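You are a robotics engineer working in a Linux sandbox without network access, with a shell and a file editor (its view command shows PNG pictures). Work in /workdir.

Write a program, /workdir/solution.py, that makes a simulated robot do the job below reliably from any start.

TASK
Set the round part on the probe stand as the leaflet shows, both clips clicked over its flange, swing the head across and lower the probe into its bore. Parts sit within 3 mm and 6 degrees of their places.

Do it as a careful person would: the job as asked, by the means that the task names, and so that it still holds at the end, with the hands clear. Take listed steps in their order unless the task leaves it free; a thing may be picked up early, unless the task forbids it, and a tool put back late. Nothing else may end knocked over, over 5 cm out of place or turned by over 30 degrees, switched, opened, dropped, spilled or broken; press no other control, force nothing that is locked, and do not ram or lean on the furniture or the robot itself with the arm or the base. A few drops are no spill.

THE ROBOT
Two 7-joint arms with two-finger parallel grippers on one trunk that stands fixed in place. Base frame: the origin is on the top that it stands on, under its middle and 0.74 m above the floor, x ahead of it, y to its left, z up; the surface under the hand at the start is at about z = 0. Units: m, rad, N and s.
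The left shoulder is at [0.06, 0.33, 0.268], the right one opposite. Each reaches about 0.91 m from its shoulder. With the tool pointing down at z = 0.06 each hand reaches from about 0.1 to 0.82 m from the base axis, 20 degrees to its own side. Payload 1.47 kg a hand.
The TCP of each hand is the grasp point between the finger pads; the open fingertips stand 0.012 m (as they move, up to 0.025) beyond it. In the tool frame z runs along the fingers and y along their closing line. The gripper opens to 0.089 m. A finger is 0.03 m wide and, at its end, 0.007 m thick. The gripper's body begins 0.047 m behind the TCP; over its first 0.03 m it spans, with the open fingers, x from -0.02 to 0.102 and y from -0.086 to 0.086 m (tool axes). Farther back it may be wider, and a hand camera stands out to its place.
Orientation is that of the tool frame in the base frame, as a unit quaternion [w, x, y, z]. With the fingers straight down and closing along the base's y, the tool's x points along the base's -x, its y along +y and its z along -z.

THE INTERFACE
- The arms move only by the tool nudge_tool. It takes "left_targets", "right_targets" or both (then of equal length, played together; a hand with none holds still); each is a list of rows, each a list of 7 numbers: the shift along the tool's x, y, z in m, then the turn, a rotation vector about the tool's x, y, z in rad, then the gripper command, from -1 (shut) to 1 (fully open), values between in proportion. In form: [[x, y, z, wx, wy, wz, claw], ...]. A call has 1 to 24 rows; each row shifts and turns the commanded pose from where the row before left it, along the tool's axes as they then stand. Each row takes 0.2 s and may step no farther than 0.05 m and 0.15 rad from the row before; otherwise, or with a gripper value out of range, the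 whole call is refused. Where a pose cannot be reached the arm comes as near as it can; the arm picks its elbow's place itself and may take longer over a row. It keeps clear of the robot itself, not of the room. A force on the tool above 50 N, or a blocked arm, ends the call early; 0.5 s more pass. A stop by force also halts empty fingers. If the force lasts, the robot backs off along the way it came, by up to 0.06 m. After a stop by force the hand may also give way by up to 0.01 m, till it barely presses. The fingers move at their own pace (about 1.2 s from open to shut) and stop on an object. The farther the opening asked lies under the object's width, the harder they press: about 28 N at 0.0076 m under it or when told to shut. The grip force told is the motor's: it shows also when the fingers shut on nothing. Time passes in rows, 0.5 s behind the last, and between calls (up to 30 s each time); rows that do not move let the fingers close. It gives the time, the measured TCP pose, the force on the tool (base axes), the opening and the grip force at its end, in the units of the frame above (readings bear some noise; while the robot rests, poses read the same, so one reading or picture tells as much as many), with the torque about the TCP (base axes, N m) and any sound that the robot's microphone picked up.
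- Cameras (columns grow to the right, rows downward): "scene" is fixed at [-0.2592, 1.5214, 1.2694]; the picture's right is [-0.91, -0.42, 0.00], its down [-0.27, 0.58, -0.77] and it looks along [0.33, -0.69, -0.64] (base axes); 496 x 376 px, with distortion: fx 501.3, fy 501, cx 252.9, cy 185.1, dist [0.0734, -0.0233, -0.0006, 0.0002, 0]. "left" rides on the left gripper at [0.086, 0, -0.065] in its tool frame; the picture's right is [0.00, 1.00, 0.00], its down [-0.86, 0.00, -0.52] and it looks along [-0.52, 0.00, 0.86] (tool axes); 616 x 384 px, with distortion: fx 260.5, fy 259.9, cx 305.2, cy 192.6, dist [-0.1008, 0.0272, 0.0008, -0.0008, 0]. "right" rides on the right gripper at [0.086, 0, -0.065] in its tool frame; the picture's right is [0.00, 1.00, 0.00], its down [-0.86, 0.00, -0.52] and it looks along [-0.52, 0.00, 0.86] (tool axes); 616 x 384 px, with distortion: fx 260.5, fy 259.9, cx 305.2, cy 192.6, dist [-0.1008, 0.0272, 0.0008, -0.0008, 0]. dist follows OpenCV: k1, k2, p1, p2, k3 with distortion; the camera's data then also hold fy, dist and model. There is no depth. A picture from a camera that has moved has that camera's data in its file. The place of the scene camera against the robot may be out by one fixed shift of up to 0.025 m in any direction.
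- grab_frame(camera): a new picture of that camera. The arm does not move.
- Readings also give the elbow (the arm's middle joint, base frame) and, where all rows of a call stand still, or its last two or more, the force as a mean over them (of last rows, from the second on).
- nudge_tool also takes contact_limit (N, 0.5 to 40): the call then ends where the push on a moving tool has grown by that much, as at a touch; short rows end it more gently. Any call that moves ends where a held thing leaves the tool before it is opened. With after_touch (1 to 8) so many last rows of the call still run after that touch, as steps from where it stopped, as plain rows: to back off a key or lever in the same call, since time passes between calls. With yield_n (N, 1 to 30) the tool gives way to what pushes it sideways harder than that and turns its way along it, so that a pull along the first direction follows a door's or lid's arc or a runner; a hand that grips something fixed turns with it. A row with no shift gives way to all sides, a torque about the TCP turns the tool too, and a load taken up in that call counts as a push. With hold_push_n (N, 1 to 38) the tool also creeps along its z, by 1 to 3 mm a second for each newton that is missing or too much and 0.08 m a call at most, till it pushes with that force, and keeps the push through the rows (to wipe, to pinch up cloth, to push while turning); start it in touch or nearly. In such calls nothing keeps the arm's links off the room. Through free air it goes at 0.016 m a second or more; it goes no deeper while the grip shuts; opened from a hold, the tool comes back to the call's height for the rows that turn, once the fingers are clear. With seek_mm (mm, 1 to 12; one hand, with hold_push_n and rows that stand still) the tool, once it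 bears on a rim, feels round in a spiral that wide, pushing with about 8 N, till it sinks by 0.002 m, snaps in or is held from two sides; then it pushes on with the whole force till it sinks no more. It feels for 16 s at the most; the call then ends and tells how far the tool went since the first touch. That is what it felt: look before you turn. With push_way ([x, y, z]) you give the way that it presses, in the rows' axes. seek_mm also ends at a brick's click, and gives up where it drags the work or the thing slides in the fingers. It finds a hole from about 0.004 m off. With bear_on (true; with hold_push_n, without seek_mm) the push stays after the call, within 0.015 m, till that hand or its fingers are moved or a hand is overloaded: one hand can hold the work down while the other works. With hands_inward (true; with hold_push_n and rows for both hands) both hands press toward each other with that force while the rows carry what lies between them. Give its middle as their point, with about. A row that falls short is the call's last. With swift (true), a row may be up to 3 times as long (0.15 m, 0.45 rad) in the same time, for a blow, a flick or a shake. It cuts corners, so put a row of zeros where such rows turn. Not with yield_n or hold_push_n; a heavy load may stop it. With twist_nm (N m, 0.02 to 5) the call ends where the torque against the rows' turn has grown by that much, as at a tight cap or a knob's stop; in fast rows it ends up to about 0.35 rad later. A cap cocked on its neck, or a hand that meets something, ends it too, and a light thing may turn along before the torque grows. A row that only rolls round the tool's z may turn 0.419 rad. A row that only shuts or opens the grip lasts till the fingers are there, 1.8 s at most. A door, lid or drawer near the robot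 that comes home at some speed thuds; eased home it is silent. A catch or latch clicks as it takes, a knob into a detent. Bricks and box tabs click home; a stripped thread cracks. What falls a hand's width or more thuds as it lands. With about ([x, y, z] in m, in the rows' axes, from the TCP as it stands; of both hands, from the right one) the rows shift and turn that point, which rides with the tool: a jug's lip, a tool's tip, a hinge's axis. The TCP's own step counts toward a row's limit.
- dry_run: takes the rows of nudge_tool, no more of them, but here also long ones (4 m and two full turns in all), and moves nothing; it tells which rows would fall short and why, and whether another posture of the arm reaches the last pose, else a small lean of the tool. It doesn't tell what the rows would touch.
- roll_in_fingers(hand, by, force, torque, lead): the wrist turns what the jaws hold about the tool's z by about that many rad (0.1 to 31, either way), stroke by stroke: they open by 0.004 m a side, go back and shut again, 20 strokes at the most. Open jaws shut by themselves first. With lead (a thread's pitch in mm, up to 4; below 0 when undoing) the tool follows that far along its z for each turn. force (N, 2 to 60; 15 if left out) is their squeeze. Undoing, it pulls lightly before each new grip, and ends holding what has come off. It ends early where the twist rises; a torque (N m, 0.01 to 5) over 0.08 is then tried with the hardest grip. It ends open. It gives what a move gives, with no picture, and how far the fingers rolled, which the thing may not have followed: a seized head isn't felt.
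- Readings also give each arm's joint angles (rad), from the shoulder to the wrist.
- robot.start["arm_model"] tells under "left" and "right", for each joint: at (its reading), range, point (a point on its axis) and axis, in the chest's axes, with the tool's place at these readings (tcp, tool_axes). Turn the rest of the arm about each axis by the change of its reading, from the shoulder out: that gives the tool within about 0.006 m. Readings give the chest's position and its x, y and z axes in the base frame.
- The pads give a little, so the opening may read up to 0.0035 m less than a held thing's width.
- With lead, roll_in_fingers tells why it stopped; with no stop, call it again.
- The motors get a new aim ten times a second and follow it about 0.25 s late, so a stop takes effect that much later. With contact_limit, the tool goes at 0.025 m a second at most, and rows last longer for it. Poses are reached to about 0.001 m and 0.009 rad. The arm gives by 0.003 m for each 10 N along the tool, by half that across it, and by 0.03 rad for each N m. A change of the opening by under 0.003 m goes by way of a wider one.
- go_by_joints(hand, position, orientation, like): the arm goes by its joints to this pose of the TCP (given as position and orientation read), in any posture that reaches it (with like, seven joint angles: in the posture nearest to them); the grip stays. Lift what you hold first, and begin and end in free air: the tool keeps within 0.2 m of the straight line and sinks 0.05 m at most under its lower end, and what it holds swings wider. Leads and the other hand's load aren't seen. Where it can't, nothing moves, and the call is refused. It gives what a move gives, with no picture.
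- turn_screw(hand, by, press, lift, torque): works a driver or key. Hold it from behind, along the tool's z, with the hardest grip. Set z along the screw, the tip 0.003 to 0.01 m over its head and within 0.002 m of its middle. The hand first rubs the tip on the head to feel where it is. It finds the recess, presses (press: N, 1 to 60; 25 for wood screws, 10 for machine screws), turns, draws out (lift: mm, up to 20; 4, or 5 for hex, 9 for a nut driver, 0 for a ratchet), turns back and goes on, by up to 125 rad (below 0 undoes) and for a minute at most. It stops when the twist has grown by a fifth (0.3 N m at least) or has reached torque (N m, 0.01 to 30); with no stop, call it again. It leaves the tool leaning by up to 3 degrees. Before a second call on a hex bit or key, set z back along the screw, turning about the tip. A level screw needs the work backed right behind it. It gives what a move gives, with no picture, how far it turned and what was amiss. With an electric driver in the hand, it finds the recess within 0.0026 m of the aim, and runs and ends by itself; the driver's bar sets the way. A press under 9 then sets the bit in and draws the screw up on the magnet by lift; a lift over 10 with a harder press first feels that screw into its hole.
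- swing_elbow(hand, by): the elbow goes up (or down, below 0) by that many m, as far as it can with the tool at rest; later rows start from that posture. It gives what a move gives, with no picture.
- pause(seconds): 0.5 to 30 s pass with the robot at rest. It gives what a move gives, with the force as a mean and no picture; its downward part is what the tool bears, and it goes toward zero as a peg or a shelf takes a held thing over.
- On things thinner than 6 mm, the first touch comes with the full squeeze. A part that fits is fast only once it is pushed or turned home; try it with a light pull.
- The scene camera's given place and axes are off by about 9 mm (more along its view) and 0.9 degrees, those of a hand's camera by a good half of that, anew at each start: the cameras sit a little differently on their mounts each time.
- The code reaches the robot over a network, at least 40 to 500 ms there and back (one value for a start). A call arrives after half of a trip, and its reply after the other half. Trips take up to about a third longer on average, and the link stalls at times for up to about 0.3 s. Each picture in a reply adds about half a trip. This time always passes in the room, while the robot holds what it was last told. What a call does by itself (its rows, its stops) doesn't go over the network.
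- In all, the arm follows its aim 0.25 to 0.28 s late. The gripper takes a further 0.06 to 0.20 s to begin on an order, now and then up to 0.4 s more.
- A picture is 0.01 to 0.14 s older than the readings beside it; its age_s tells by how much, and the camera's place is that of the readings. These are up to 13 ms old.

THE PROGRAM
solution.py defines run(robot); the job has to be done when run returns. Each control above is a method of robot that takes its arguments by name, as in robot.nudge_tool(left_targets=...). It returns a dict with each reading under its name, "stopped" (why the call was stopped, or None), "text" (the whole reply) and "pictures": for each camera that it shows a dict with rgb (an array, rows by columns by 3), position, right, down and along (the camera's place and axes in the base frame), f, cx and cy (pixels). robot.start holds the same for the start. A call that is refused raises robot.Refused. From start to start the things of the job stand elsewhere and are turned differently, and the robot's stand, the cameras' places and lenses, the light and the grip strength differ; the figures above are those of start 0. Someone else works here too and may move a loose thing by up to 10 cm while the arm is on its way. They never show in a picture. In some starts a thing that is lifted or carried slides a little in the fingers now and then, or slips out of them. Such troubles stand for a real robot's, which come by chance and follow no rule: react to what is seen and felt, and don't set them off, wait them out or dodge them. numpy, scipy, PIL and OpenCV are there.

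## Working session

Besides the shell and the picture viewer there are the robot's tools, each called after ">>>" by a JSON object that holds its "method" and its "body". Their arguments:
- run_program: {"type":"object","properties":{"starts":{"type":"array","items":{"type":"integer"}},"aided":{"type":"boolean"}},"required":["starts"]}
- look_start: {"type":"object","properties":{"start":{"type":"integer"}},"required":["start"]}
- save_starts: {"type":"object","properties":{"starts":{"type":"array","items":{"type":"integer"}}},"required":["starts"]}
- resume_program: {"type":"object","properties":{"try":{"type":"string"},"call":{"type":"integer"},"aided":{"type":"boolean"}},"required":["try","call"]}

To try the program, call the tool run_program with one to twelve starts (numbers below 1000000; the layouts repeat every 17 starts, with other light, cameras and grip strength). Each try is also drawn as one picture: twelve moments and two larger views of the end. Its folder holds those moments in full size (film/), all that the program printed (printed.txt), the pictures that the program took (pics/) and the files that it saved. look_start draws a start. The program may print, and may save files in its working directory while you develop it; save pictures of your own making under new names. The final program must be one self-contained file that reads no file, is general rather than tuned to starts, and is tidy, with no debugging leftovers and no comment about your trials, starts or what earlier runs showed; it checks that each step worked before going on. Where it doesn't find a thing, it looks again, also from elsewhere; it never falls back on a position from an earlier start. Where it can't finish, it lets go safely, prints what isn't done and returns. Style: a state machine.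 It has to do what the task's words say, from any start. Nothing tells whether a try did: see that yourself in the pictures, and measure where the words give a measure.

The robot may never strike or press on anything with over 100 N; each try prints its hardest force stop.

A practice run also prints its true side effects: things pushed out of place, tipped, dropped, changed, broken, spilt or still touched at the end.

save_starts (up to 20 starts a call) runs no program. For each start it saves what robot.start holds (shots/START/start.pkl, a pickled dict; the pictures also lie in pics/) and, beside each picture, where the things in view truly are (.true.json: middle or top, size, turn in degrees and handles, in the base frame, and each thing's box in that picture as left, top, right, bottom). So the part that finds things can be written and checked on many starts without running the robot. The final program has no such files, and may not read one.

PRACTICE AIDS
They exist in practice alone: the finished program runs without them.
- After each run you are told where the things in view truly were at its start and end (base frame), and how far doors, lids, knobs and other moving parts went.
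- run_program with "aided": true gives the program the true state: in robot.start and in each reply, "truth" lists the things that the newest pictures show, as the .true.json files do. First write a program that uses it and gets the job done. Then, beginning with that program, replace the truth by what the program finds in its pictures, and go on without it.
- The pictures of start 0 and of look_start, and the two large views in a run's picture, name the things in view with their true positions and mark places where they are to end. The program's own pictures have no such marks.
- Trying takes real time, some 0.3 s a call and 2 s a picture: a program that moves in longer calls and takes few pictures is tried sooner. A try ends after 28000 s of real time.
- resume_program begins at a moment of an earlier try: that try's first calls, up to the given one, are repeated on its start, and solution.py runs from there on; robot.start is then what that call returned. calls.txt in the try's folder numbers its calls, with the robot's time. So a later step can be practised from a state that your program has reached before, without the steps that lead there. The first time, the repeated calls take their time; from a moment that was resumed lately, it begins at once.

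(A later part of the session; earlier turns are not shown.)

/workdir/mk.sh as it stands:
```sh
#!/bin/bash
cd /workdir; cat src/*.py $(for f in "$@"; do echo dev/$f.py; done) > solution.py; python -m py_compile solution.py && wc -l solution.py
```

>>> {"method": "resume_program", "body": {"try": "049_start144", "call": 583}}

```text
start 144: the program ran to its end; ended at 1620 s after 152 calls; force stops 0; side effects: none; picture: runs/051_start144/film.png
truly, at the start (base frame, m): glass insert middle [0.379, 0.482, 0.007], turned 31.0 degrees; round part middle [0.168, 0.769, 0.012], turned -67.0 degrees; centring pin middle [0.238, 0.523, 0.012], turned -69.0 degrees; centring pin middle [0.309, 0.311, 0.019], turned 180.0 degrees; centring pin middle [0.272, 0.348, 0.006], turned 166.0 degrees; stage clip middle [0.244, 0.33, 0.007], turned -178.0 degrees; stage clip middle [0.154, 0.651, 0.007], turned -67.0 degrees; blue mandrel middle [0.058, 0.85, 0.025], turned 90.0 degrees; blue mandrel middle [0.112, 0.85, 0.025], turned 90.0 degrees; datum ball middle [0.166, 0.85, 0.031], turned 90.0 degrees; leaflet middle [0.623, -0.015, 0.133], turned -90.0 degrees; blue mandrel middle [0.058, 0.904, 0.025], turned 90.0 degrees; blue mandrel middle [0.112, 0.904, 0.025], turned 90.0 degrees; mandrel holder middle [0.139, 0.877, 0.01], turned -90.0 degrees; datum ball middle [0.166, 0.904, 0.031], turned 90.0 degrees; small probe head middle [0.37, 0.7, 0.2], slid to 0.0 (shut 0.0, open 0.05)
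truly, at the end (base frame, m): glass insert middle [0.265, 0.618, 0.042], turned -7.0 degrees; round part middle [0.264, 0.618, 0.061], turned 34.0 degrees; centring pin middle [0.239, 0.592, 0.047], turned 3.0 degrees; centring pin middle [0.3, 0.618, 0.047], turned -40.0 degrees; centring pin middle [0.238, 0.644, 0.047], turned -173.0 degrees; stage clip middle [0.264, 0.659, 0.052], turned -1.0 degrees; stage clip middle [0.264, 0.578, 0.052], turned 180.0 degrees; swivel column middle [0.386, 0.618, 0.118], turned to 0.0 degrees (shut 0.0, open 90.0); pin holder middle [0.269, 0.44, 0.01], turned -90.0 degrees; small probe head middle [0.37, 0.7, 0.2], slid to 0.0 (shut 0.0, open 0.05); leaflet middle [0.565, 0.466, 0.133], turned -96.0 degrees; datum ball middle [0.166, 0.85, 0.031], turned 90.0 degrees; blue mandrel middle [0.112, 0.85, 0.025], turned 90.0 degrees; datum ball middle [0.22, 0.904, 0.031], turned 90.0 degrees; mandrel holder middle [0.139, 0.877, 0.01], turned -90.0 degrees; blue mandrel middle [0.058, 0.85, 0.025], turned 90.0 degrees
truly, parts that move: small probe head slides from 0 (shut) to 50 (open) mm: 0 at the start, 0 to 0 on the way, 0 at the end; swivel column turns from 0 (shut) to 90 (open) degrees: 0 at the start, 0 to 0 on the way, 0 at the end
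setback: the right clip does not sit as it should
not done: swinging the head across, lowering the probe
real 390 cpu 34 seated 7
```

```bash
cd /workdir; grep -v "go_by_joints\|PIC" runs/050_start139/log.txt | cut -c1-330 | head -40; echo; grep "^#" runs/051_start144/log.txt | grep -v STATE | cut -c1-200
```

```text
# STATE inspect call 623
#     clip q0.67 mid [ 14.3 260.4  16.4] tilt 88.1 axis 2 x 96/66
# STATE plan call 637
# STATE make_room call 637
# SHOVE clip q0.67 mid [ 14.3 260.4  16.4] tilt 88.1 axis 2 x 96/66 move [109. -51.   0.] lean 45 at [-20. 267.  29.]
638 t1364.4 nudge1 [0. 0. 0.] c-1.00  -> [-84.2 356.5 137.2] F [-0.7, 0.5, 0.0] gap 0.0 21.6
639 t1369.4 nudge12 [ 9.6 30.7 59.5] c-1.00 {'contact_limit': 10} -> [-58.5 310.1 100.7] F [-0.5, -0.9, 0.7] gap 0.0 21.6 left hand out of reach, approached as far as the arm can: row 12 (row 12: the arm would meet the robot's body; short by 0.004 m and 0.035 rad)
# SETBACK the arm is held up on its route
# STATE recover call 639
# STATE choose call 639
# STATE inspect_holder call 639
643 t1378.3 nudge1 [0. 0. 0.] c1.00  -> [274.3 238.5 142. ] F [-0.4, 0.9, 1.4] gap 88.5 0.1
#     holder q0.77 mid [268.9 239.7  10. ] tilt 0.0 axis 0 x -0/0
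# STATE inspect call 654
#     clip q0.62 mid [ 14.1 260.   16.5] tilt 88.3 axis 2 x 96/67
# STATE plan call 670
# STATE make_room call 670
# SHOVE clip q0.62 mid [ 14.1 260.   16.5] tilt 88.3 axis 2 x 96/67 move [-49.   9.   0.] lean 45 at [101. 228.  24.]
671 t1432.7 nudge1 [0. 0. 0.] c-1.00  -> [  8.7 235.3  95.5] F [0.7, 0.2, -0.1] gap 0.0 14.7
675 t1441.3 nudge10 [-0. -0. 45.] c-1.00 {'contact_limit': 4.0} -> [101.3 228.2  23.8] F [-0.3, 0.1, 0.1] gap 0.0 15.0
676 t1446.5 nudge21 [-35.4  25.  -25. ] c-1.00 {'contact_limit': 4.0} -> [ 51.7 237.7  23.9] F [0.2, 0.3, -0.2] gap 0.0 15.0
677 t1449.6 nudge8 [ -0.   0. -45.] c-1.00 {'contact_limit': 13.0} -> [ 25.9 218.8  55.4] F [0.7, -0.1, 1.1] gap 0.0 14.7
# STATE inspect call 677
681 t1456.9 nudge1 [0. 0. 0.] c1.00  -> [-52.6 235.2 134.3] F [0.4, 0.8, 0.2] gap 88.8 0.0
#     clip q0.71 mid [ 14.4 259.9  16.6] tilt 88.6 axis 2 x 96/69
# STATE plan call 706
# STATE make_room call 706
# SETBACK the fingers cannot get at the clip
# STATE recover call 706

#     clip q0.50 mid [212.1 458.7  18. ] tilt 134.9 axis 164 x -72/-29
# plan the table [ 76. 651.] 3.5 lean 6 40 width 12.5 lift [ 1.  3. 45.] at [4.1 0.  9.9]
# load [-0.1  0.  -1. ] [ 0.   0.5 -0. ]
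# load [-0.1 -0.  -0.1] [-0.  -0.2 -0. ]
#     clip q0.66 mid [ 94.6 643.8   7. ] tilt 87.0 axis -60 x 30/-3
# plan the holder [305. 470.] 4.8 lean 7 80 width 16.0 lift [ 0.  0. 45.] at [-51.9   0.   29. ]
# load [-0.1  0.2 -0.4] [0.  0.7 0. ]
# load [-1.3 -0.   0.1] [ 0.   0.2 -0. ]
# height 0.2 -> 0.2 lim 2.0 off [-0.3 -0.2]
#     clip q0.60 mid [295.9 466.8  32. ] tilt 0.0 axis 0 x -165/0
# plan the right clip [264. 568.] 1.5 lean 10 10 width 16.0 lift [ 0.  0. 45.] at [ 7.   0.  60.4]
# load [0.2 0.1 0.8] [0.  0.1 0. ]
# load [0.2 0.1 0.5] [-0.  0.  0.]
# height 9.7 -> 0.0 lim 4.0 off [0.  0.4]
# SETBACK the right clip does not sit as it should
# check the right clip 0.5 [ 0.2 -0.2  0.   0.   0.  -6.8]
#     clip q0.55 mid [265.4 577.2  52. ] tilt 0.0 axis 0 x 83/0
# check the right clip 0.57 [ 0.2  0.   0.   0.   0.  -1.5]
```

```bash
cd /workdir; cp -r src src_bak_1605; ./mk.sh; awk 'length>120{print FILENAME": "FNR}' solution.py; grep -c -i -E "hook|debug|pickle|truth" solution.py; tail -3 solution.py
```

```text
2331 solution.py
0

def run(robot):
    Job(robot).run()
```

>>> {"method": "run_program", "body": {"starts": [150,151,152,153,154,155,156,157,158,159,160,161], "aided": false}}

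```text
start 150: the program ran to its end; ended at 1033 s after 644 calls; force stops 0; side effects: none; picture: runs/052_start150/film.png
truly, at the start (base frame, m): glass insert middle [0.2, 0.463, 0.007], turned 4.0 degrees; round part middle [0.389, 0.182, 0.012], turned 174.0 degrees; centring pin middle [0.259, 0.228, 0.019], turned -23.0 degrees; centring pin middle [0.096, 0.436, 0.019], turned -71.0 degrees; centring pin middle [0.214, 0.001, 0.019], turned 47.0 degrees; stage clip middle [0.148, 0.231, 0.007], turned -82.0 degrees; stage clip middle [0.376, 0.107, 0.007], turned -74.0 degrees; carrying knob middle [-0.01, 0.68, 0.02], turned 90.0 degrees; black thumb nut middle [0.014, 0.742, 0.007], turned 90.0 degrees; blue mandrel middle [0.058, 0.604, 0.025], turned 90.0 degrees; black thumb nut middle [0.014, 0.8, 0.007], turned 90.0 degrees; blue mandrel middle [0.112, 0.604, 0.025], turned 90.0 degrees; inspection pallet middle [0.159, 0.785, 0.037], turned -90.0 degrees; carrying knob middle [-0.01, 0.618, 0.02], turned 90.0 degrees; datum ball middle [0.166, 0.604, 0.031], turned 90.0 degrees; leaflet middle [0.594, 0.181, 0.133], turned -88.0 degrees
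truly, at the end (base frame, m): glass insert middle [0.264, 0.318, 0.042], turned -103.0 degrees; round part middle [0.263, 0.318, 0.061], turned -25.0 degrees; centring pin middle [0.299, 0.318, 0.047], turned 130.0 degrees; centring pin middle [0.239, 0.292, 0.047], turned -57.0 degrees; centring pin middle [0.239, 0.343, 0.047], turned -138.0 degrees; stage clip middle [0.264, 0.278, 0.052], turned 180.0 degrees; stage clip middle [0.264, 0.358, 0.052], turned 0.0 degrees; small probe head middle [0.304, 0.302, 0.15], slid to 0.05 (shut 0.0, open 0.05); swivel column middle [0.386, 0.318, 0.118], turned to 90.0 degrees (shut 0.0, open 90.0); blue mandrel middle [0.112, 0.55, 0.025], turned 90.0 degrees; mandrel holder middle [0.139, 0.577, 0.01], turned -90.0 degrees; pin holder middle [0.269, 0.14, 0.01], turned -90.0 degrees; carrying knob middle [-0.01, 0.618, 0.02], turned 90.0 degrees; carrying knob middle [-0.01, 0.68, 0.02], turned 90.0 degrees; leaflet middle [0.393, 0.785, 0.133], turned -90.0 degrees
truly, parts that move: small probe head slides from 0 (shut) to 50 (open) mm: 0 at the start, 0 to 50 on the way, 50 at the end; swivel column turns from 0 (shut) to 90 (open) degrees: 0 at the start, 0 to 90 on the way, 90 at the end
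setback: the hand is caught, or has lost its load
setback: the right clip does not sit as it should
done: the part is clipped to the stand and the probe is in its bore

start 151: the program ran to its end; ended at 1020 s after 552 calls; force stops 0; side effects: none; picture: runs/052_start151/film.png
truly, at the start (base frame, m): glass insert middle [0.218, 0.657, 0.007], turned -125.0 degrees; round part middle [0.389, 0.646, 0.012], turned -152.0 degrees; centring pin middle [0.187, 0.336, 0.019], turned 114.0 degrees; centring pin middle [0.144, 0.462, 0.019], turned -27.0 degrees; centring pin middle [0.442, 0.22, 0.019], turned -34.0 degrees; stage clip middle [0.148, 0.593, 0.016], turned 46.0 degrees; stage clip middle [0.356, 0.318, 0.007], turned 79.0 degrees; blue mandrel middle [0.058, 0.75, 0.025], turned 90.0 degrees; blue mandrel middle [0.112, 0.75, 0.025], turned 90.0 degrees; clear window ring middle [0.436, 0.071, 0.004], turned 90.0 degrees; blue mandrel middle [0.058, 0.804, 0.025], turned 90.0 degrees; datum ball middle [0.166, 0.75, 0.031], turned 90.0 degrees; blue mandrel middle [0.112, 0.804, 0.025], turned 90.0 degrees; datum ball middle [0.166, 0.804, 0.031], turned 90.0 degrees; carrying knob middle [-0.01, 0.818, 0.02], turned 90.0 degrees; blue bezel middle [0.276, 0.088, 0.004], turned -90.0 degrees
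truly, at the end (base frame, m): glass insert middle [0.263, 0.518, 0.042], turned 161.0 degrees; round part middle [0.264, 0.518, 0.061], turned -23.0 degrees; centring pin middle [0.299, 0.518, 0.047], turned -47.0 degrees; centring pin middle [0.239, 0.543, 0.047], turned -172.0 degrees; centring pin middle [0.238, 0.492, 0.047], turned 25.0 degrees; stage clip middle [0.264, 0.478, 0.052], turned 180.0 degrees; stage clip middle [0.264, 0.559, 0.052], turned 0.0 degrees; small probe head middle [0.304, 0.503, 0.15], slid to 0.05 (shut 0.0, open 0.05); swivel column middle [0.386, 0.518, 0.118], turned to 90.0 degrees (shut 0.0, open 90.0); pin holder middle [0.269, 0.34, 0.01], turned -90.0 degrees; datum ball middle [0.166, 0.75, 0.031], turned 90.0 degrees; blue mandrel middle [0.112, 0.75, 0.025], turned 90.0 degrees; datum ball middle [0.22, 0.804, 0.031], turned 90.0 degrees; leaflet middle [0.569, 0.394, 0.133], turned -90.0 degrees; datum ball middle [0.166, 0.804, 0.031], turned 90.0 degrees; mandrel holder middle [0.139, 0.777, 0.01], turned -90.0 degrees
truly, parts that move: small probe head slides from 0 (shut) to 50 (open) mm: 0 at the start, 0 to 50 on the way, 50 at the end; swivel column turns from 0 (shut) to 90 (open) degrees: 0 at the start, 0 to 90 on the way, 90 at the end
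setback: the round part does not sit as it should
done: the part is clipped to the stand and the probe is in its bore

start 152: the program ran to its end; ended at 1052 s after 624 calls; force stops 0; side effects: none; picture: runs/052_start152/film.png
truly, at the start (base frame, m): glass insert middle [0.117, 0.551, 0.007], turned 21.0 degrees; round part middle [0.089, 0.443, 0.012], turned -172.0 degrees; centring pin middle [0.057, 0.227, 0.019], turned 154.0 degrees; centring pin middle [0.157, 0.272, 0.019], turned -171.0 degrees; centring pin middle [0.295, 0.153, 0.019], turned 86.0 degrees; stage clip middle [0.397, 0.31, 0.007], turned -157.0 degrees; stage clip middle [0.242, 0.132, 0.007], turned -110.0 degrees; clear window ring middle [0.436, -0.029, 0.004], turned 90.0 degrees; blue mandrel middle [0.058, 0.704, 0.025], turned 90.0 degrees; blue mandrel middle [0.112, 0.704, 0.025], turned 90.0 degrees; blue bezel middle [0.276, -0.012, 0.004], turned -90.0 degrees; leaflet middle [0.623, -0.215, 0.133], turned -90.0 degrees; blue mandrel middle [0.058, 0.65, 0.025], turned 90.0 degrees; datum ball middle [0.166, 0.704, 0.031], turned 90.0 degrees; carrying knob middle [-0.01, 0.718, 0.02], turned 90.0 degrees; blue mandrel middle [0.112, 0.65, 0.025], turned 90.0 degrees
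truly, at the end (base frame, m): glass insert middle [0.263, 0.418, 0.042], turned -99.0 degrees; round part middle [0.264, 0.419, 0.061], turned 20.0 degrees; centring pin middle [0.238, 0.444, 0.047], turned -21.0 degrees; centring pin middle [0.299, 0.418, 0.047], turned 10.0 degrees; centring pin middle [0.238, 0.393, 0.047], turned 44.0 degrees; stage clip middle [0.264, 0.459, 0.052], turned -2.0 degrees; stage clip middle [0.264, 0.377, 0.052], turned -179.0 degrees; small probe head middle [0.304, 0.402, 0.15], slid to 0.05 (shut 0.0, open 0.05); swivel column middle [0.386, 0.418, 0.118], turned to 89.9 degrees (shut 0.0, open 90.0); pin holder middle [0.269, 0.238, 0.01], turned -88.0 degrees; mandrel holder middle [0.139, 0.677, 0.01], turned -90.0 degrees; leaflet middle [0.589, 0.263, 0.133], turned -92.0 degrees
truly, parts that move: small probe head slides from 0 (shut) to 50 (open) mm: 0 at the start, 0 to 50 on the way, 50 at the end; swivel column turns from 0 (shut) to 90 (open) degrees: 0 at the start, 0 to 90 on the way, 89.9 at the end
setback: the fingers did not close on the round part
setback: the right clip has sprung out again
done: the part is clipped to the stand and the probe is in its bore

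start 153: the program ran to its end; ended at 1219 s after 579 calls; force stops 0; side effects: none; picture: runs/052_start153/film.png
truly, at the start (base frame, m): glass insert middle [0.332, 0.675, 0.007], turned 53.0 degrees; round part middle [0.126, 0.548, 0.012], turned -125.0 degrees; centring pin middle [0.351, 0.215, 0.019], turned -169.0 degrees; centring pin middle [0.081, 0.405, 0.019], turned -157.0 degrees; centring pin middle [0.16, 0.37, 0.006], turned -149.0 degrees; stage clip middle [0.198, 0.33, 0.007], turned -29.0 degrees; stage clip middle [0.348, 0.356, 0.007], turned -23.0 degrees; leaflet middle [0.623, -0.115, 0.133], turned -90.0 degrees; blue mandrel middle [0.058, 0.75, 0.025], turned 90.0 degrees; blue mandrel middle [0.112, 0.75, 0.025], turned 90.0 degrees; blue mandrel middle [0.058, 0.804, 0.025], turned 90.0 degrees; datum ball middle [0.166, 0.75, 0.031], turned 90.0 degrees; blue mandrel middle [0.112, 0.804, 0.025], turned 90.0 degrees; datum ball middle [0.166, 0.804, 0.031], turned 90.0 degrees; carrying knob middle [-0.01, 0.818, 0.02], turned 90.0 degrees; mandrel holder middle [0.139, 0.777, 0.01], turned -90.0 degrees
truly, at the end (base frame, m): glass insert middle [0.263, 0.518, 0.042], turned -12.0 degrees; round part middle [0.264, 0.518, 0.061], turned -159.0 degrees; centring pin middle [0.239, 0.544, 0.047], turned -55.0 degrees; centring pin middle [0.299, 0.518, 0.047], turned -123.0 degrees; centring pin middle [0.238, 0.493, 0.047], turned -63.0 degrees; stage clip middle [0.264, 0.478, 0.052], turned -180.0 degrees; stage clip middle [0.264, 0.558, 0.052], turned 0.0 degrees; small probe head middle [0.304, 0.503, 0.15], slid to 0.05 (shut 0.0, open 0.05); swivel column middle [0.386, 0.518, 0.118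], turned to 89.9 degrees (shut 0.0, open 90.0); pin holder middle [0.269, 0.34, 0.01], turned -90.0 degrees; leaflet middle [0.586, 0.473, 0.133], turned -99.0 degrees; mandrel holder middle [0.139, 0.777, 0.01], turned -90.0 degrees
truly, parts that move: small probe head slides from 0 (shut) to 50 (open) mm: 0 at the start, 0 to 50 on the way, 50 at the end; swivel column turns from 0 (shut) to 90 (open) degrees: 0 at the start, 0 to 90 on the way, 89.9 at the end
done: the part is clipped to the stand and the probe is in its bore

start 154: the program ran to its end; ended at 1255 s after 750 calls; force stops 0; side effects: none; picture: runs/052_start154/film.png
truly, at the start (base frame, m): glass insert middle [0.248, 0.472, 0.007], turned -74.0 degrees; round part middle [0.411, 0.451, 0.012], turned 124.0 degrees; centring pin middle [0.135, 0.239, 0.019], turned 46.0 degrees; centring pin middle [0.434, 0.239, 0.019], turned -155.0 degrees; centring pin middle [0.364, 0.024, 0.019], turned -148.0 degrees; stage clip middle [0.167, 0.078, 0.007], turned 103.0 degrees; stage clip middle [0.134, 0.111, 0.007], turned -176.0 degrees; small probe head middle [0.37, 0.4, 0.2], slid to 0.0 (shut 0.0, open 0.05); leaflet middle [0.608, 0.245, 0.133], turned -94.0 degrees; swivel column middle [0.386, 0.318, 0.118], turned to 0.0 degrees (shut 0.0, open 90.0); clear window ring middle [0.436, -0.129, 0.004], turned 90.0 degrees; pin holder middle [0.229, 0.129, 0.01], turned -60.0 degrees; blue bezel middle [0.276, -0.112, 0.004], turned -90.0 degrees; leaflet middle [0.392, 0.785, 0.133], turned -90.0 degrees; mandrel holder middle [0.139, 0.577, 0.01], turned -90.0 degrees
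truly, at the end (base frame, m): glass insert middle [0.264, 0.318, 0.042], turned 64.0 degrees; round part middle [0.264, 0.319, 0.061], turned 122.0 degrees; centring pin middle [0.3, 0.318, 0.047], turned -34.0 degrees; centring pin middle [0.239, 0.343, 0.047], turned -60.0 degrees; centring pin middle [0.238, 0.292, 0.047], turned 169.0 degrees; stage clip middle [0.264, 0.278, 0.052], turned 180.0 degrees; stage clip middle [0.264, 0.359, 0.052], turned -1.0 degrees; small probe head middle [0.304, 0.303, 0.15], slid to 0.05 (shut 0.0, open 0.05); swivel column middle [0.386, 0.318, 0.118], turned to 90.0 degrees (shut 0.0, open 90.0); datum ball middle [0.166, 0.55, 0.031], turned 90.0 degrees; blue mandrel middle [0.112, 0.55, 0.025], turned 90.0 degrees; mandrel holder middle [0.139, 0.577, 0.01], turned -90.0 degrees; pin holder middle [0.229, 0.129, 0.01], turned -60.0 degrees; carrying knob middle [-0.01, 0.618, 0.02], turned 90.0 degrees; leaflet middle [0.608, 0.245, 0.133], turned -94.0 degrees; leaflet middle [0.392, 0.785, 0.133], turned -90.0 degrees
truly, parts that move: small probe head slides from 0 (shut) to 50 (open) mm: 0 at the start, 0 to 50 on the way, 50 at the end; swivel column turns from 0 (shut) to 90 (open) degrees: 0 at the start, 0 to 90 on the way, 90 at the end
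setback: the glass insert is not where it was
done: the part is clipped to the stand and the probe is in its bore

start 155: the program ran to its end; ended at 1130 s after 704 calls; force stops 0; side effects: none; picture: runs/052_start155/film.png
truly, at the start (base frame, m): glass insert middle [0.136, 0.204, 0.007], turned -99.0 degrees; round part middle [0.36, 0.503, 0.012], turned 99.0 degrees; centring pin middle [0.169, 0.31, 0.019], turned 12.0 degrees; centring pin middle [0.387, 0.225, 0.019], turned -104.0 degrees; centring pin middle [0.365, 0.064, 0.019], turned -96.0 degrees; stage clip middle [0.172, 0.401, 0.007], turned 133.0 degrees; stage clip middle [0.401, 0.148, 0.007], turned -169.0 degrees; datum ball middle [0.166, 0.604, 0.031], turned 90.0 degrees; datum ball middle [0.22, 0.604, 0.031], turned 90.0 degrees; inspection pallet middle [0.159, 0.785, 0.037], turned -90.0 degrees; blue mandrel middle [0.112, 0.604, 0.025], turned 90.0 degrees; leaflet middle [0.393, 0.785, 0.133], turned -90.0 degrees; datum ball middle [0.166, 0.55, 0.031], turned 90.0 degrees; blue mandrel middle [0.058, 0.604, 0.025], turned 90.0 degrees; mandrel holder middle [0.139, 0.577, 0.01], turned -90.0 degrees; blue mandrel middle [0.112, 0.55, 0.025], turned 90.0 degrees
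truly, at the end (base frame, m): glass insert middle [0.264, 0.318, 0.042], turned -117.0 degrees; round part middle [0.264, 0.318, 0.061], turned -156.0 degrees; centring pin middle [0.299, 0.318, 0.047], turned -55.0 degrees; centring pin middle [0.238, 0.344, 0.047], turned 20.0 degrees; centring pin middle [0.239, 0.292, 0.047], turned 154.0 degrees; stage clip middle [0.264, 0.358, 0.052], turned 0.0 degrees; stage clip middle [0.264, 0.278, 0.052], turned -180.0 degrees; small probe head middle [0.304, 0.302, 0.15], slid to 0.05 (shut 0.0, open 0.05); swivel column middle [0.386, 0.318, 0.118], turned to 90.0 degrees (shut 0.0, open 90.0); blue mandrel middle [0.112, 0.55, 0.025], turned 90.0 degrees; mandrel holder middle [0.139, 0.577, 0.01], turned -90.0 degrees; blue mandrel middle [0.058, 0.55, 0.025], turned 90.0 degrees; blue mandrel middle [0.058, 0.604, 0.025], turned 90.0 degrees; pin holder middle [0.269, 0.14, 0.01], turned -90.0 degrees; leaflet middle [0.581, 0.202, 0.133], turned -79.0 degrees; leaflet middle [0.393, 0.785, 0.133], turned -90.0 degrees
truly, parts that move: swivel column turns from 0 (shut) to 90 (open) degrees: 0 at the start, 0 to 90 on the way, 90 at the end; small probe head slides from 0 (shut) to 50 (open) mm: 0 at the start, 0 to 50 on the way, 50 at the end
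setback: no clear way for the arm
setback: the round part does not sit as it should
done: the part is clipped to the stand and the probe is in its bore

start 156: the program ran to its end; ended at 1437 s after 770 calls; force stops 0; side effects: none; picture: runs/052_start156/film.png
truly, at the start (base frame, m): glass insert middle [0.204, 0.534, 0.007], turned -24.0 degrees; round part middle [0.109, 0.432, 0.012], turned -171.0 degrees; centring pin middle [0.175, 0.312, 0.019], turned -8.0 degrees; centring pin middle [0.386, 0.234, 0.019], turned -78.0 degrees; centring pin middle [0.312, 0.126, 0.019], turned -60.0 degrees; stage clip middle [0.175, 0.244, 0.007], turned 59.0 degrees; stage clip middle [0.139, 0.165, 0.007], turned 51.0 degrees; clear window ring middle [0.436, -0.029, 0.004], turned 90.0 degrees; blue mandrel middle [0.058, 0.704, 0.025], turned 90.0 degrees; blue mandrel middle [0.112, 0.704, 0.025], turned 90.0 degrees; blue bezel middle [0.276, -0.012, 0.004], turned -90.0 degrees; blue mandrel middle [0.058, 0.65, 0.025], turned 90.0 degrees; datum ball middle [0.166, 0.704, 0.031], turned 90.0 degrees; carrying knob middle [-0.01, 0.718, 0.02], turned 90.0 degrees; blue mandrel middle [0.112, 0.65, 0.025], turned 90.0 degrees; carrying knob middle [-0.01, 0.78, 0.02], turned 90.0 degrees
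truly, at the end (base frame, m): glass insert middle [0.264, 0.419, 0.042], turned -78.0 degrees; round part middle [0.264, 0.418, 0.061], turned 48.0 degrees; centring pin middle [0.3, 0.418, 0.047], turned 125.0 degrees; centring pin middle [0.238, 0.443, 0.047], turned -62.0 degrees; centring pin middle [0.239, 0.393, 0.047], turned -80.0 degrees; stage clip middle [0.264, 0.459, 0.052], turned 1.0 degrees; stage clip middle [0.264, 0.378, 0.052], turned 180.0 degrees; small probe head middle [0.304, 0.403, 0.15], slid to 0.05 (shut 0.0, open 0.05); swivel column middle [0.386, 0.418, 0.118], turned to 90.0 degrees (shut 0.0, open 90.0); pin holder middle [0.271, 0.243, 0.01], turned -90.0 degrees; datum ball middle [0.22, 0.704, 0.031], turned 90.0 degrees; leaflet middle [0.606, 0.362, 0.133], turned -94.0 degrees; mandrel holder middle [0.139, 0.677, 0.01], turned -90.0 degrees
truly, parts that move: small probe head slides from 0 (shut) to 50 (open) mm: 0 at the start, 0 to 50 on the way, 50 at the end; swivel column turns from 0 (shut) to 90 (open) degrees: 0 at the start, 0 to 90 on the way, 90 at the end
setback: the left clip has sprung out again
setback: the hand is caught, or has lost its load
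setback: the clip does not go into its hole
setback: the hand is caught, or has lost its load
done: the part is clipped to the stand and the probe is in its bore

start 157: the program ran to its end; ended at 1086 s after 540 calls; force stops 0; side effects: none; picture: runs/052_start157/film.png
truly, at the start (base frame, m): glass insert middle [0.092, 0.66, 0.007], turned 59.0 degrees; round part middle [0.118, 0.518, 0.012], turned -26.0 degrees; centring pin middle [0.285, 0.242, 0.019], turned 30.0 degrees; centring pin middle [0.232, 0.607, 0.019], turned -133.0 degrees; centring pin middle [0.344, 0.246, 0.019], turned 81.0 degrees; stage clip middle [0.166, 0.419, 0.007], turned 115.0 degrees; stage clip middle [0.408, 0.371, 0.007], turned -109.0 degrees; clear window ring middle [0.436, 0.071, 0.004], turned 90.0 degrees; leaflet middle [0.623, -0.115, 0.133], turned -90.0 degrees; blue mandrel middle [0.058, 0.75, 0.025], turned 90.0 degrees; blue mandrel middle [0.112, 0.75, 0.025], turned 90.0 degrees; blue mandrel middle [0.058, 0.804, 0.025], turned 90.0 degrees; datum ball middle [0.166, 0.75, 0.031], turned 90.0 degrees; blue mandrel middle [0.112, 0.804, 0.025], turned 90.0 degrees; datum ball middle [0.166, 0.804, 0.031], turned 90.0 degrees; carrying knob middle [-0.01, 0.818, 0.02], turned 90.0 degrees
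truly, at the end (base frame, m): round part middle [0.263, 0.518, 0.061], turned -100.0 degrees; centring pin middle [0.239, 0.544, 0.047], turned -119.0 degrees; centring pin middle [0.3, 0.518, 0.047], turned 174.0 degrees; centring pin middle [0.239, 0.492, 0.047], turned -31.0 degrees; stage clip middle [0.264, 0.559, 0.052], turned -2.0 degrees; stage clip middle [0.264, 0.477, 0.052], turned -178.0 degrees; small probe head middle [0.304, 0.503, 0.15], slid to 0.05 (shut 0.0, open 0.05); swivel column middle [0.386, 0.518, 0.118], turned to 89.8 degrees (shut 0.0, open 90.0); pin holder middle [0.269, 0.34, 0.01], turned -90.0 degrees; datum ball middle [0.166, 0.75, 0.031], turned 90.0 degrees; blue mandrel middle [0.112, 0.75, 0.025], turned 90.0 degrees; datum ball middle [0.22, 0.804, 0.031], turned 90.0 degrees; leaflet middle [0.584, 0.421, 0.133], turned -97.0 degrees; datum ball middle [0.166, 0.804, 0.031], turned 90.0 degrees; mandrel holder middle [0.139, 0.777, 0.01], turned -90.0 degrees; blue mandrel middle [0.058, 0.75, 0.025], turned 90.0 degrees
truly, parts that move: small probe head slides from 0 (shut) to 50 (open) mm: 0 at the start, 0 to 50 on the way, 50 at the end; swivel column turns from 0 (shut) to 90 (open) degrees: 0 at the start, 0 to 90 on the way, 89.8 at the end
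setback: the hand is caught, or has lost its load
done: the part is clipped to the stand and the probe is in its bore

start 158: the program ran to its end; ended at 1018 s after 605 calls; force stops 0; side effects: none; picture: runs/052_start158/film.png
truly, at the start (base frame, m): glass insert middle [0.112, 0.231, 0.007], turned 2.0 degrees; round part middle [0.357, 0.496, 0.012], turned -131.0 degrees; centring pin middle [0.417, 0.164, 0.019], turned -115.0 degrees; centring pin middle [0.164, 0.271, 0.019], turned 70.0 degrees; centring pin middle [0.097, 0.116, 0.019], turned -163.0 degrees; stage clip middle [0.361, 0.089, 0.007], turned -101.0 degrees; stage clip middle [0.163, 0.159, 0.007], turned 26.0 degrees; small probe head middle [0.37, 0.4, 0.2], slid to 0.0 (shut 0.0, open 0.05); swivel column middle [0.386, 0.318, 0.118], turned to 0.0 degrees (shut 0.0, open 90.0); leaflet middle [0.571, 0.224, 0.133], turned -87.0 degrees; clear window ring middle [0.436, -0.129, 0.004], turned 90.0 degrees; pin holder middle [0.269, 0.14, 0.01], turned -90.0 degrees; blue bezel middle [0.276, -0.112, 0.004], turned -90.0 degrees; leaflet middle [0.393, 0.785, 0.133], turned -90.0 degrees
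truly, at the end (base frame, m): round part middle [0.264, 0.318, 0.061], turned -28.0 degrees; centring pin middle [0.239, 0.292, 0.047], turned 120.0 degrees; centring pin middle [0.3, 0.317, 0.047], turned 60.0 degrees; centring pin middle [0.239, 0.343, 0.047], turned -37.0 degrees; stage clip middle [0.264, 0.358, 0.052], turned 0.0 degrees; stage clip middle [0.264, 0.278, 0.052], turned 180.0 degrees; small probe head middle [0.304, 0.302, 0.15], slid to 0.05 (shut 0.0, open 0.05); swivel column middle [0.386, 0.318, 0.118], turned to 90.0 degrees (shut 0.0, open 90.0); datum ball middle [0.22, 0.604, 0.031], turned 90.0 degrees; mandrel holder middle [0.139, 0.577, 0.01], turned -90.0 degrees; pin holder middle [0.269, 0.14, 0.01], turned -90.0 degrees; leaflet middle [0.571, 0.224, 0.133], turned -87.0 degrees; leaflet middle [0.393, 0.785, 0.133], turned -90.0 degrees
truly, parts that move: small probe head slides from 0 (shut) to 50 (open) mm: 0 at the start, 0 to 50 on the way, 50 at the end; swivel column turns from 0 (shut) to 90 (open) degrees: 0 at the start, 0 to 90 on the way, 90 at the end
done: the part is clipped to the stand and the probe is in its bore

start 159: the program ran to its end; ended at 1171 s after 559 calls; force stops 0; side effects: none; picture: runs/052_start159/film.png
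truly, at the start (base frame, m): glass insert middle [0.172, 0.484, 0.007], turned 33.0 degrees; round part middle [0.354, 0.5, 0.012], turned 59.0 degrees; centring pin middle [0.28, 0.265, 0.019], turned -64.0 degrees; centring pin middle [0.314, 0.045, 0.019], turned 74.0 degrees; centring pin middle [0.38, 0.193, 0.019], turned -103.0 degrees; stage clip middle [0.067, 0.25, 0.01], turned -113.0 degrees; stage clip middle [0.393, 0.267, 0.007], turned 23.0 degrees; small probe head middle [0.37, 0.45, 0.2], slid to 0.0 (shut 0.0, open 0.05); swivel column middle [0.386, 0.368, 0.118], turned to 0.0 degrees (shut 0.0, open 90.0); leaflet middle [0.623, -0.265, 0.133], turned -90.0 degrees; leaflet middle [0.393, 0.835, 0.133], turned -90.0 degrees; mandrel holder middle [0.139, 0.627, 0.01], turned -90.0 degrees; leaflet middle [0.596, 0.263, 0.133], turned -87.0 degrees; clear window ring middle [0.436, -0.079, 0.004], turned 90.0 degrees; pin holder middle [0.269, 0.19, 0.01], turned -90.0 degrees
truly, at the end (base frame, m): round part middle [0.265, 0.369, 0.061], turned -3.0 degrees; centring pin middle [0.299, 0.368, 0.047], turned -130.0 degrees; centring pin middle [0.239, 0.394, 0.047], turned -56.0 degrees; stage clip middle [0.264, 0.409, 0.052], turned -2.0 degrees; small probe head middle [0.304, 0.353, 0.15], slid to 0.05 (shut 0.0, open 0.05); swivel column middle [0.386, 0.368, 0.118], turned to 89.7 degrees (shut 0.0, open 90.0); pin holder middle [0.269, 0.19, 0.01], turned -90.0 degrees; leaflet middle [0.596, 0.263, 0.133], turned -87.0 degrees
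truly, parts that move: small probe head slides from 0 (shut) to 50 (open) mm: 0 at the start, 0 to 50 on the way, 50 at the end; swivel column turns from 0 (shut) to 90 (open) degrees: 0 at the start, 0 to 89.9 on the way, 89.7 at the end
done: the part is clipped to the stand and the probe is in its bore

start 160: the program ran to its end; ended at 851 s after 531 calls; force stops 0; side effects: none; picture: runs/052_start160/film.png
truly, at the start (base frame, m): glass insert middle [0.11, 0.639, 0.007], turned 137.0 degrees; round part middle [0.358, 0.684, 0.012], turned -108.0 degrees; centring pin middle [0.147, 0.54, 0.019], turned -163.0 degrees; centring pin middle [0.259, 0.383, 0.019], turned -41.0 degrees; centring pin middle [0.189, 0.395, 0.019], turned -2.0 degrees; stage clip middle [0.075, 0.556, 0.007], turned 39.0 degrees; stage clip middle [0.274, 0.266, 0.007], turned -178.0 degrees; blue mandrel middle [0.058, 0.75, 0.025], turned 90.0 degrees; blue mandrel middle [0.112, 0.75, 0.025], turned 90.0 degrees; blue mandrel middle [0.058, 0.804, 0.025], turned 90.0 degrees; datum ball middle [0.166, 0.75, 0.031], turned 90.0 degrees; blue mandrel middle [0.112, 0.804, 0.025], turned 90.0 degrees; datum ball middle [0.166, 0.804, 0.031], turned 90.0 degrees; carrying knob middle [-0.01, 0.818, 0.02], turned 90.0 degrees; mandrel holder middle [0.139, 0.777, 0.01], turned -90.0 degrees; datum ball middle [0.22, 0.804, 0.031], turned 90.0 degrees
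truly, at the end (base frame, m): round part middle [0.264, 0.519, 0.061], turned 73.0 degrees; centring pin middle [0.239, 0.493, 0.047], turned -44.0 degrees; centring pin middle [0.299, 0.518, 0.047], turned -172.0 degrees; centring pin middle [0.239, 0.543, 0.047], turned -100.0 degrees; stage clip middle [0.264, 0.559, 0.052], turned 1.0 degrees; stage clip middle [0.264, 0.477, 0.052], turned -179.0 degrees; small probe head middle [0.304, 0.503, 0.15], slid to 0.05 (shut 0.0, open 0.05); swivel column middle [0.386, 0.518, 0.118], turned to 89.8 degrees (shut 0.0, open 90.0); datum ball middle [0.166, 0.75, 0.031], turned 90.0 degrees; pin holder middle [0.345, 0.284, 0.01], turned -94.0 degrees; blue mandrel middle [0.112, 0.75, 0.025], turned 90.0 degrees; leaflet middle [0.576, 0.366, 0.133], turned -87.0 degrees; mandrel holder middle [0.139, 0.777, 0.01], turned -90.0 degrees
truly, parts that move: small probe head slides from 0 (shut) to 50 (open) mm: 0 at the start, 0 to 50 on the way, 50 at the end; swivel column turns from 0 (shut) to 90 (open) degrees: 0 at the start, 0 to 90 on the way, 89.8 at the end
done: the part is clipped to the stand and the probe is in its bore

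start 161: the program ran to its end; ended at 966 s after 605 calls; force stops 0; side effects: none; picture: runs/052_start161/film.png
truly, at the start (base frame, m): glass insert middle [0.379, 0.482, 0.007], turned 31.0 degrees; round part middle [0.168, 0.769, 0.012], turned -67.0 degrees; centring pin middle [0.238, 0.523, 0.012], turned -69.0 degrees; centring pin middle [0.309, 0.311, 0.019], turned 180.0 degrees; centring pin middle [0.272, 0.348, 0.006], turned 166.0 degrees; stage clip middle [0.244, 0.33, 0.007], turned -178.0 degrees; stage clip middle [0.154, 0.651, 0.007], turned -67.0 degrees; leaflet middle [0.623, -0.015, 0.133], turned -90.0 degrees; small probe head middle [0.37, 0.7, 0.2], slid to 0.0 (shut 0.0, open 0.05); blue mandrel middle [0.058, 0.85, 0.025], turned 90.0 degrees; blue mandrel middle [0.112, 0.85, 0.025], turned 90.0 degrees; datum ball middle [0.166, 0.85, 0.031], turned 90.0 degrees; blue mandrel middle [0.058, 0.904, 0.025], turned 90.0 degrees; blue mandrel middle [0.112, 0.904, 0.025], turned 90.0 degrees; datum ball middle [0.166, 0.904, 0.031], turned 90.0 degrees; mandrel holder middle [0.139, 0.877, 0.01], turned -90.0 degrees
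truly, at the end (base frame, m): glass insert middle [0.264, 0.618, 0.042], turned 78.0 degrees; round part middle [0.265, 0.618, 0.061], turned -110.0 degrees; centring pin middle [0.238, 0.593, 0.047], turned 27.0 degrees; centring pin middle [0.299, 0.618, 0.047], turned 81.0 degrees; centring pin middle [0.239, 0.643, 0.047], turned -179.0 degrees; stage clip middle [0.264, 0.659, 0.052], turned 0.0 degrees; stage clip middle [0.264, 0.578, 0.052], turned 180.0 degrees; small probe head middle [0.304, 0.603, 0.15], slid to 0.05 (shut 0.0, open 0.05); swivel column middle [0.386, 0.618, 0.118], turned to 89.6 degrees (shut 0.0, open 90.0); pin holder middle [0.269, 0.44, 0.01], turned -90.0 degrees; leaflet middle [0.565, 0.466, 0.133], turned -96.0 degrees; datum ball middle [0.166, 0.85, 0.031], turned 90.0 degrees; blue bezel middle [0.276, 0.188, 0.004], turned -90.0 degrees; blue mandrel middle [0.112, 0.85, 0.025], turned 90.0 degrees
truly, parts that move: small probe head slides from 0 (shut) to 50 (open) mm: 0 at the start, 0 to 50 on the way, 50 at the end; swivel column turns from 0 (shut) to 90 (open) degrees: 0 at the start, 0 to 90 on the way, 89.6 at the end
setback: the centring pin has left the fingers
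setback: the hand is caught, or has lost its load
setback: the left clip does not sit as it should
done: the part is clipped to the stand and the probe is in its bore
```

```bash
cd /workdir; cmp solution.py runs/052_start159/solution.py && echo same; python - <<'E'
import cv2,glob,numpy as np
fs=sorted(glob.glob('/workdir/runs/052_start159/pics/*_left.png'))[-12:]
ims=[cv2.resize(cv2.imread(f),None,fx=.8,fy=.8,interpolation=cv2.INTER_AREA) for f in fs]
cv2.imwrite('/tmp/e159.png',np.vstack([np.hstack(ims[i:i+3]) for i in range(0,12,3)]))
E
```

```text
same
```

View /tmp/e159.png

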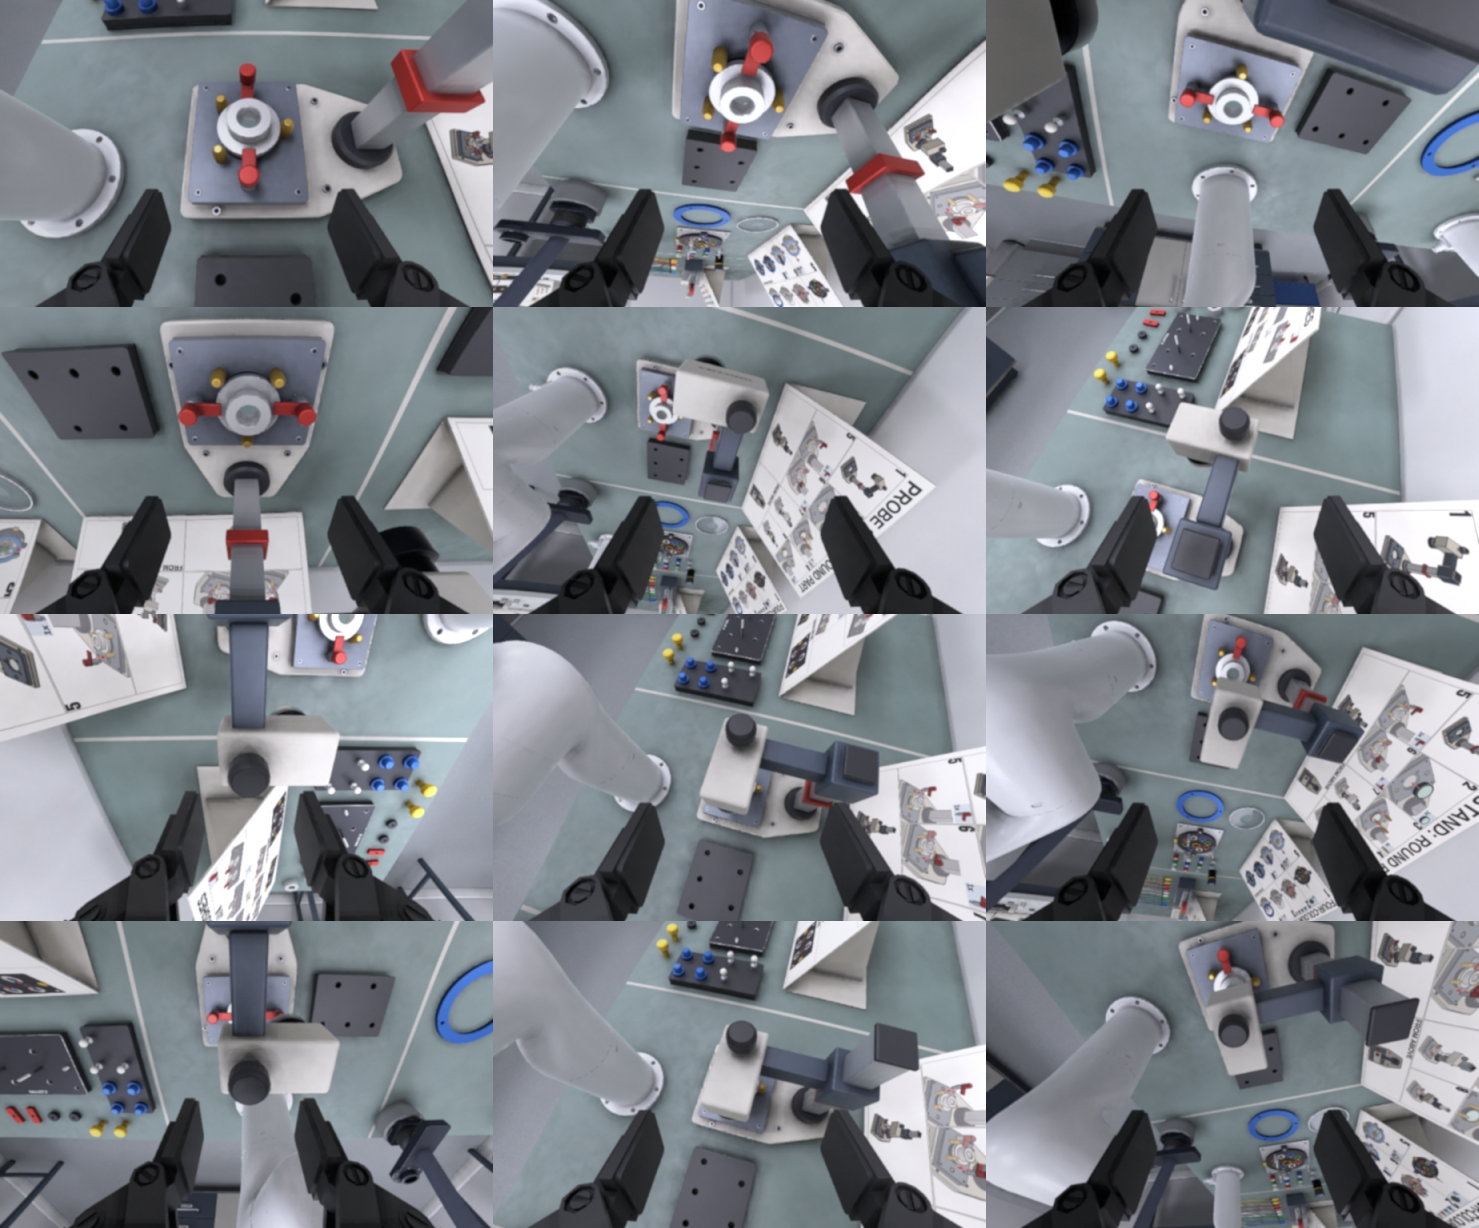

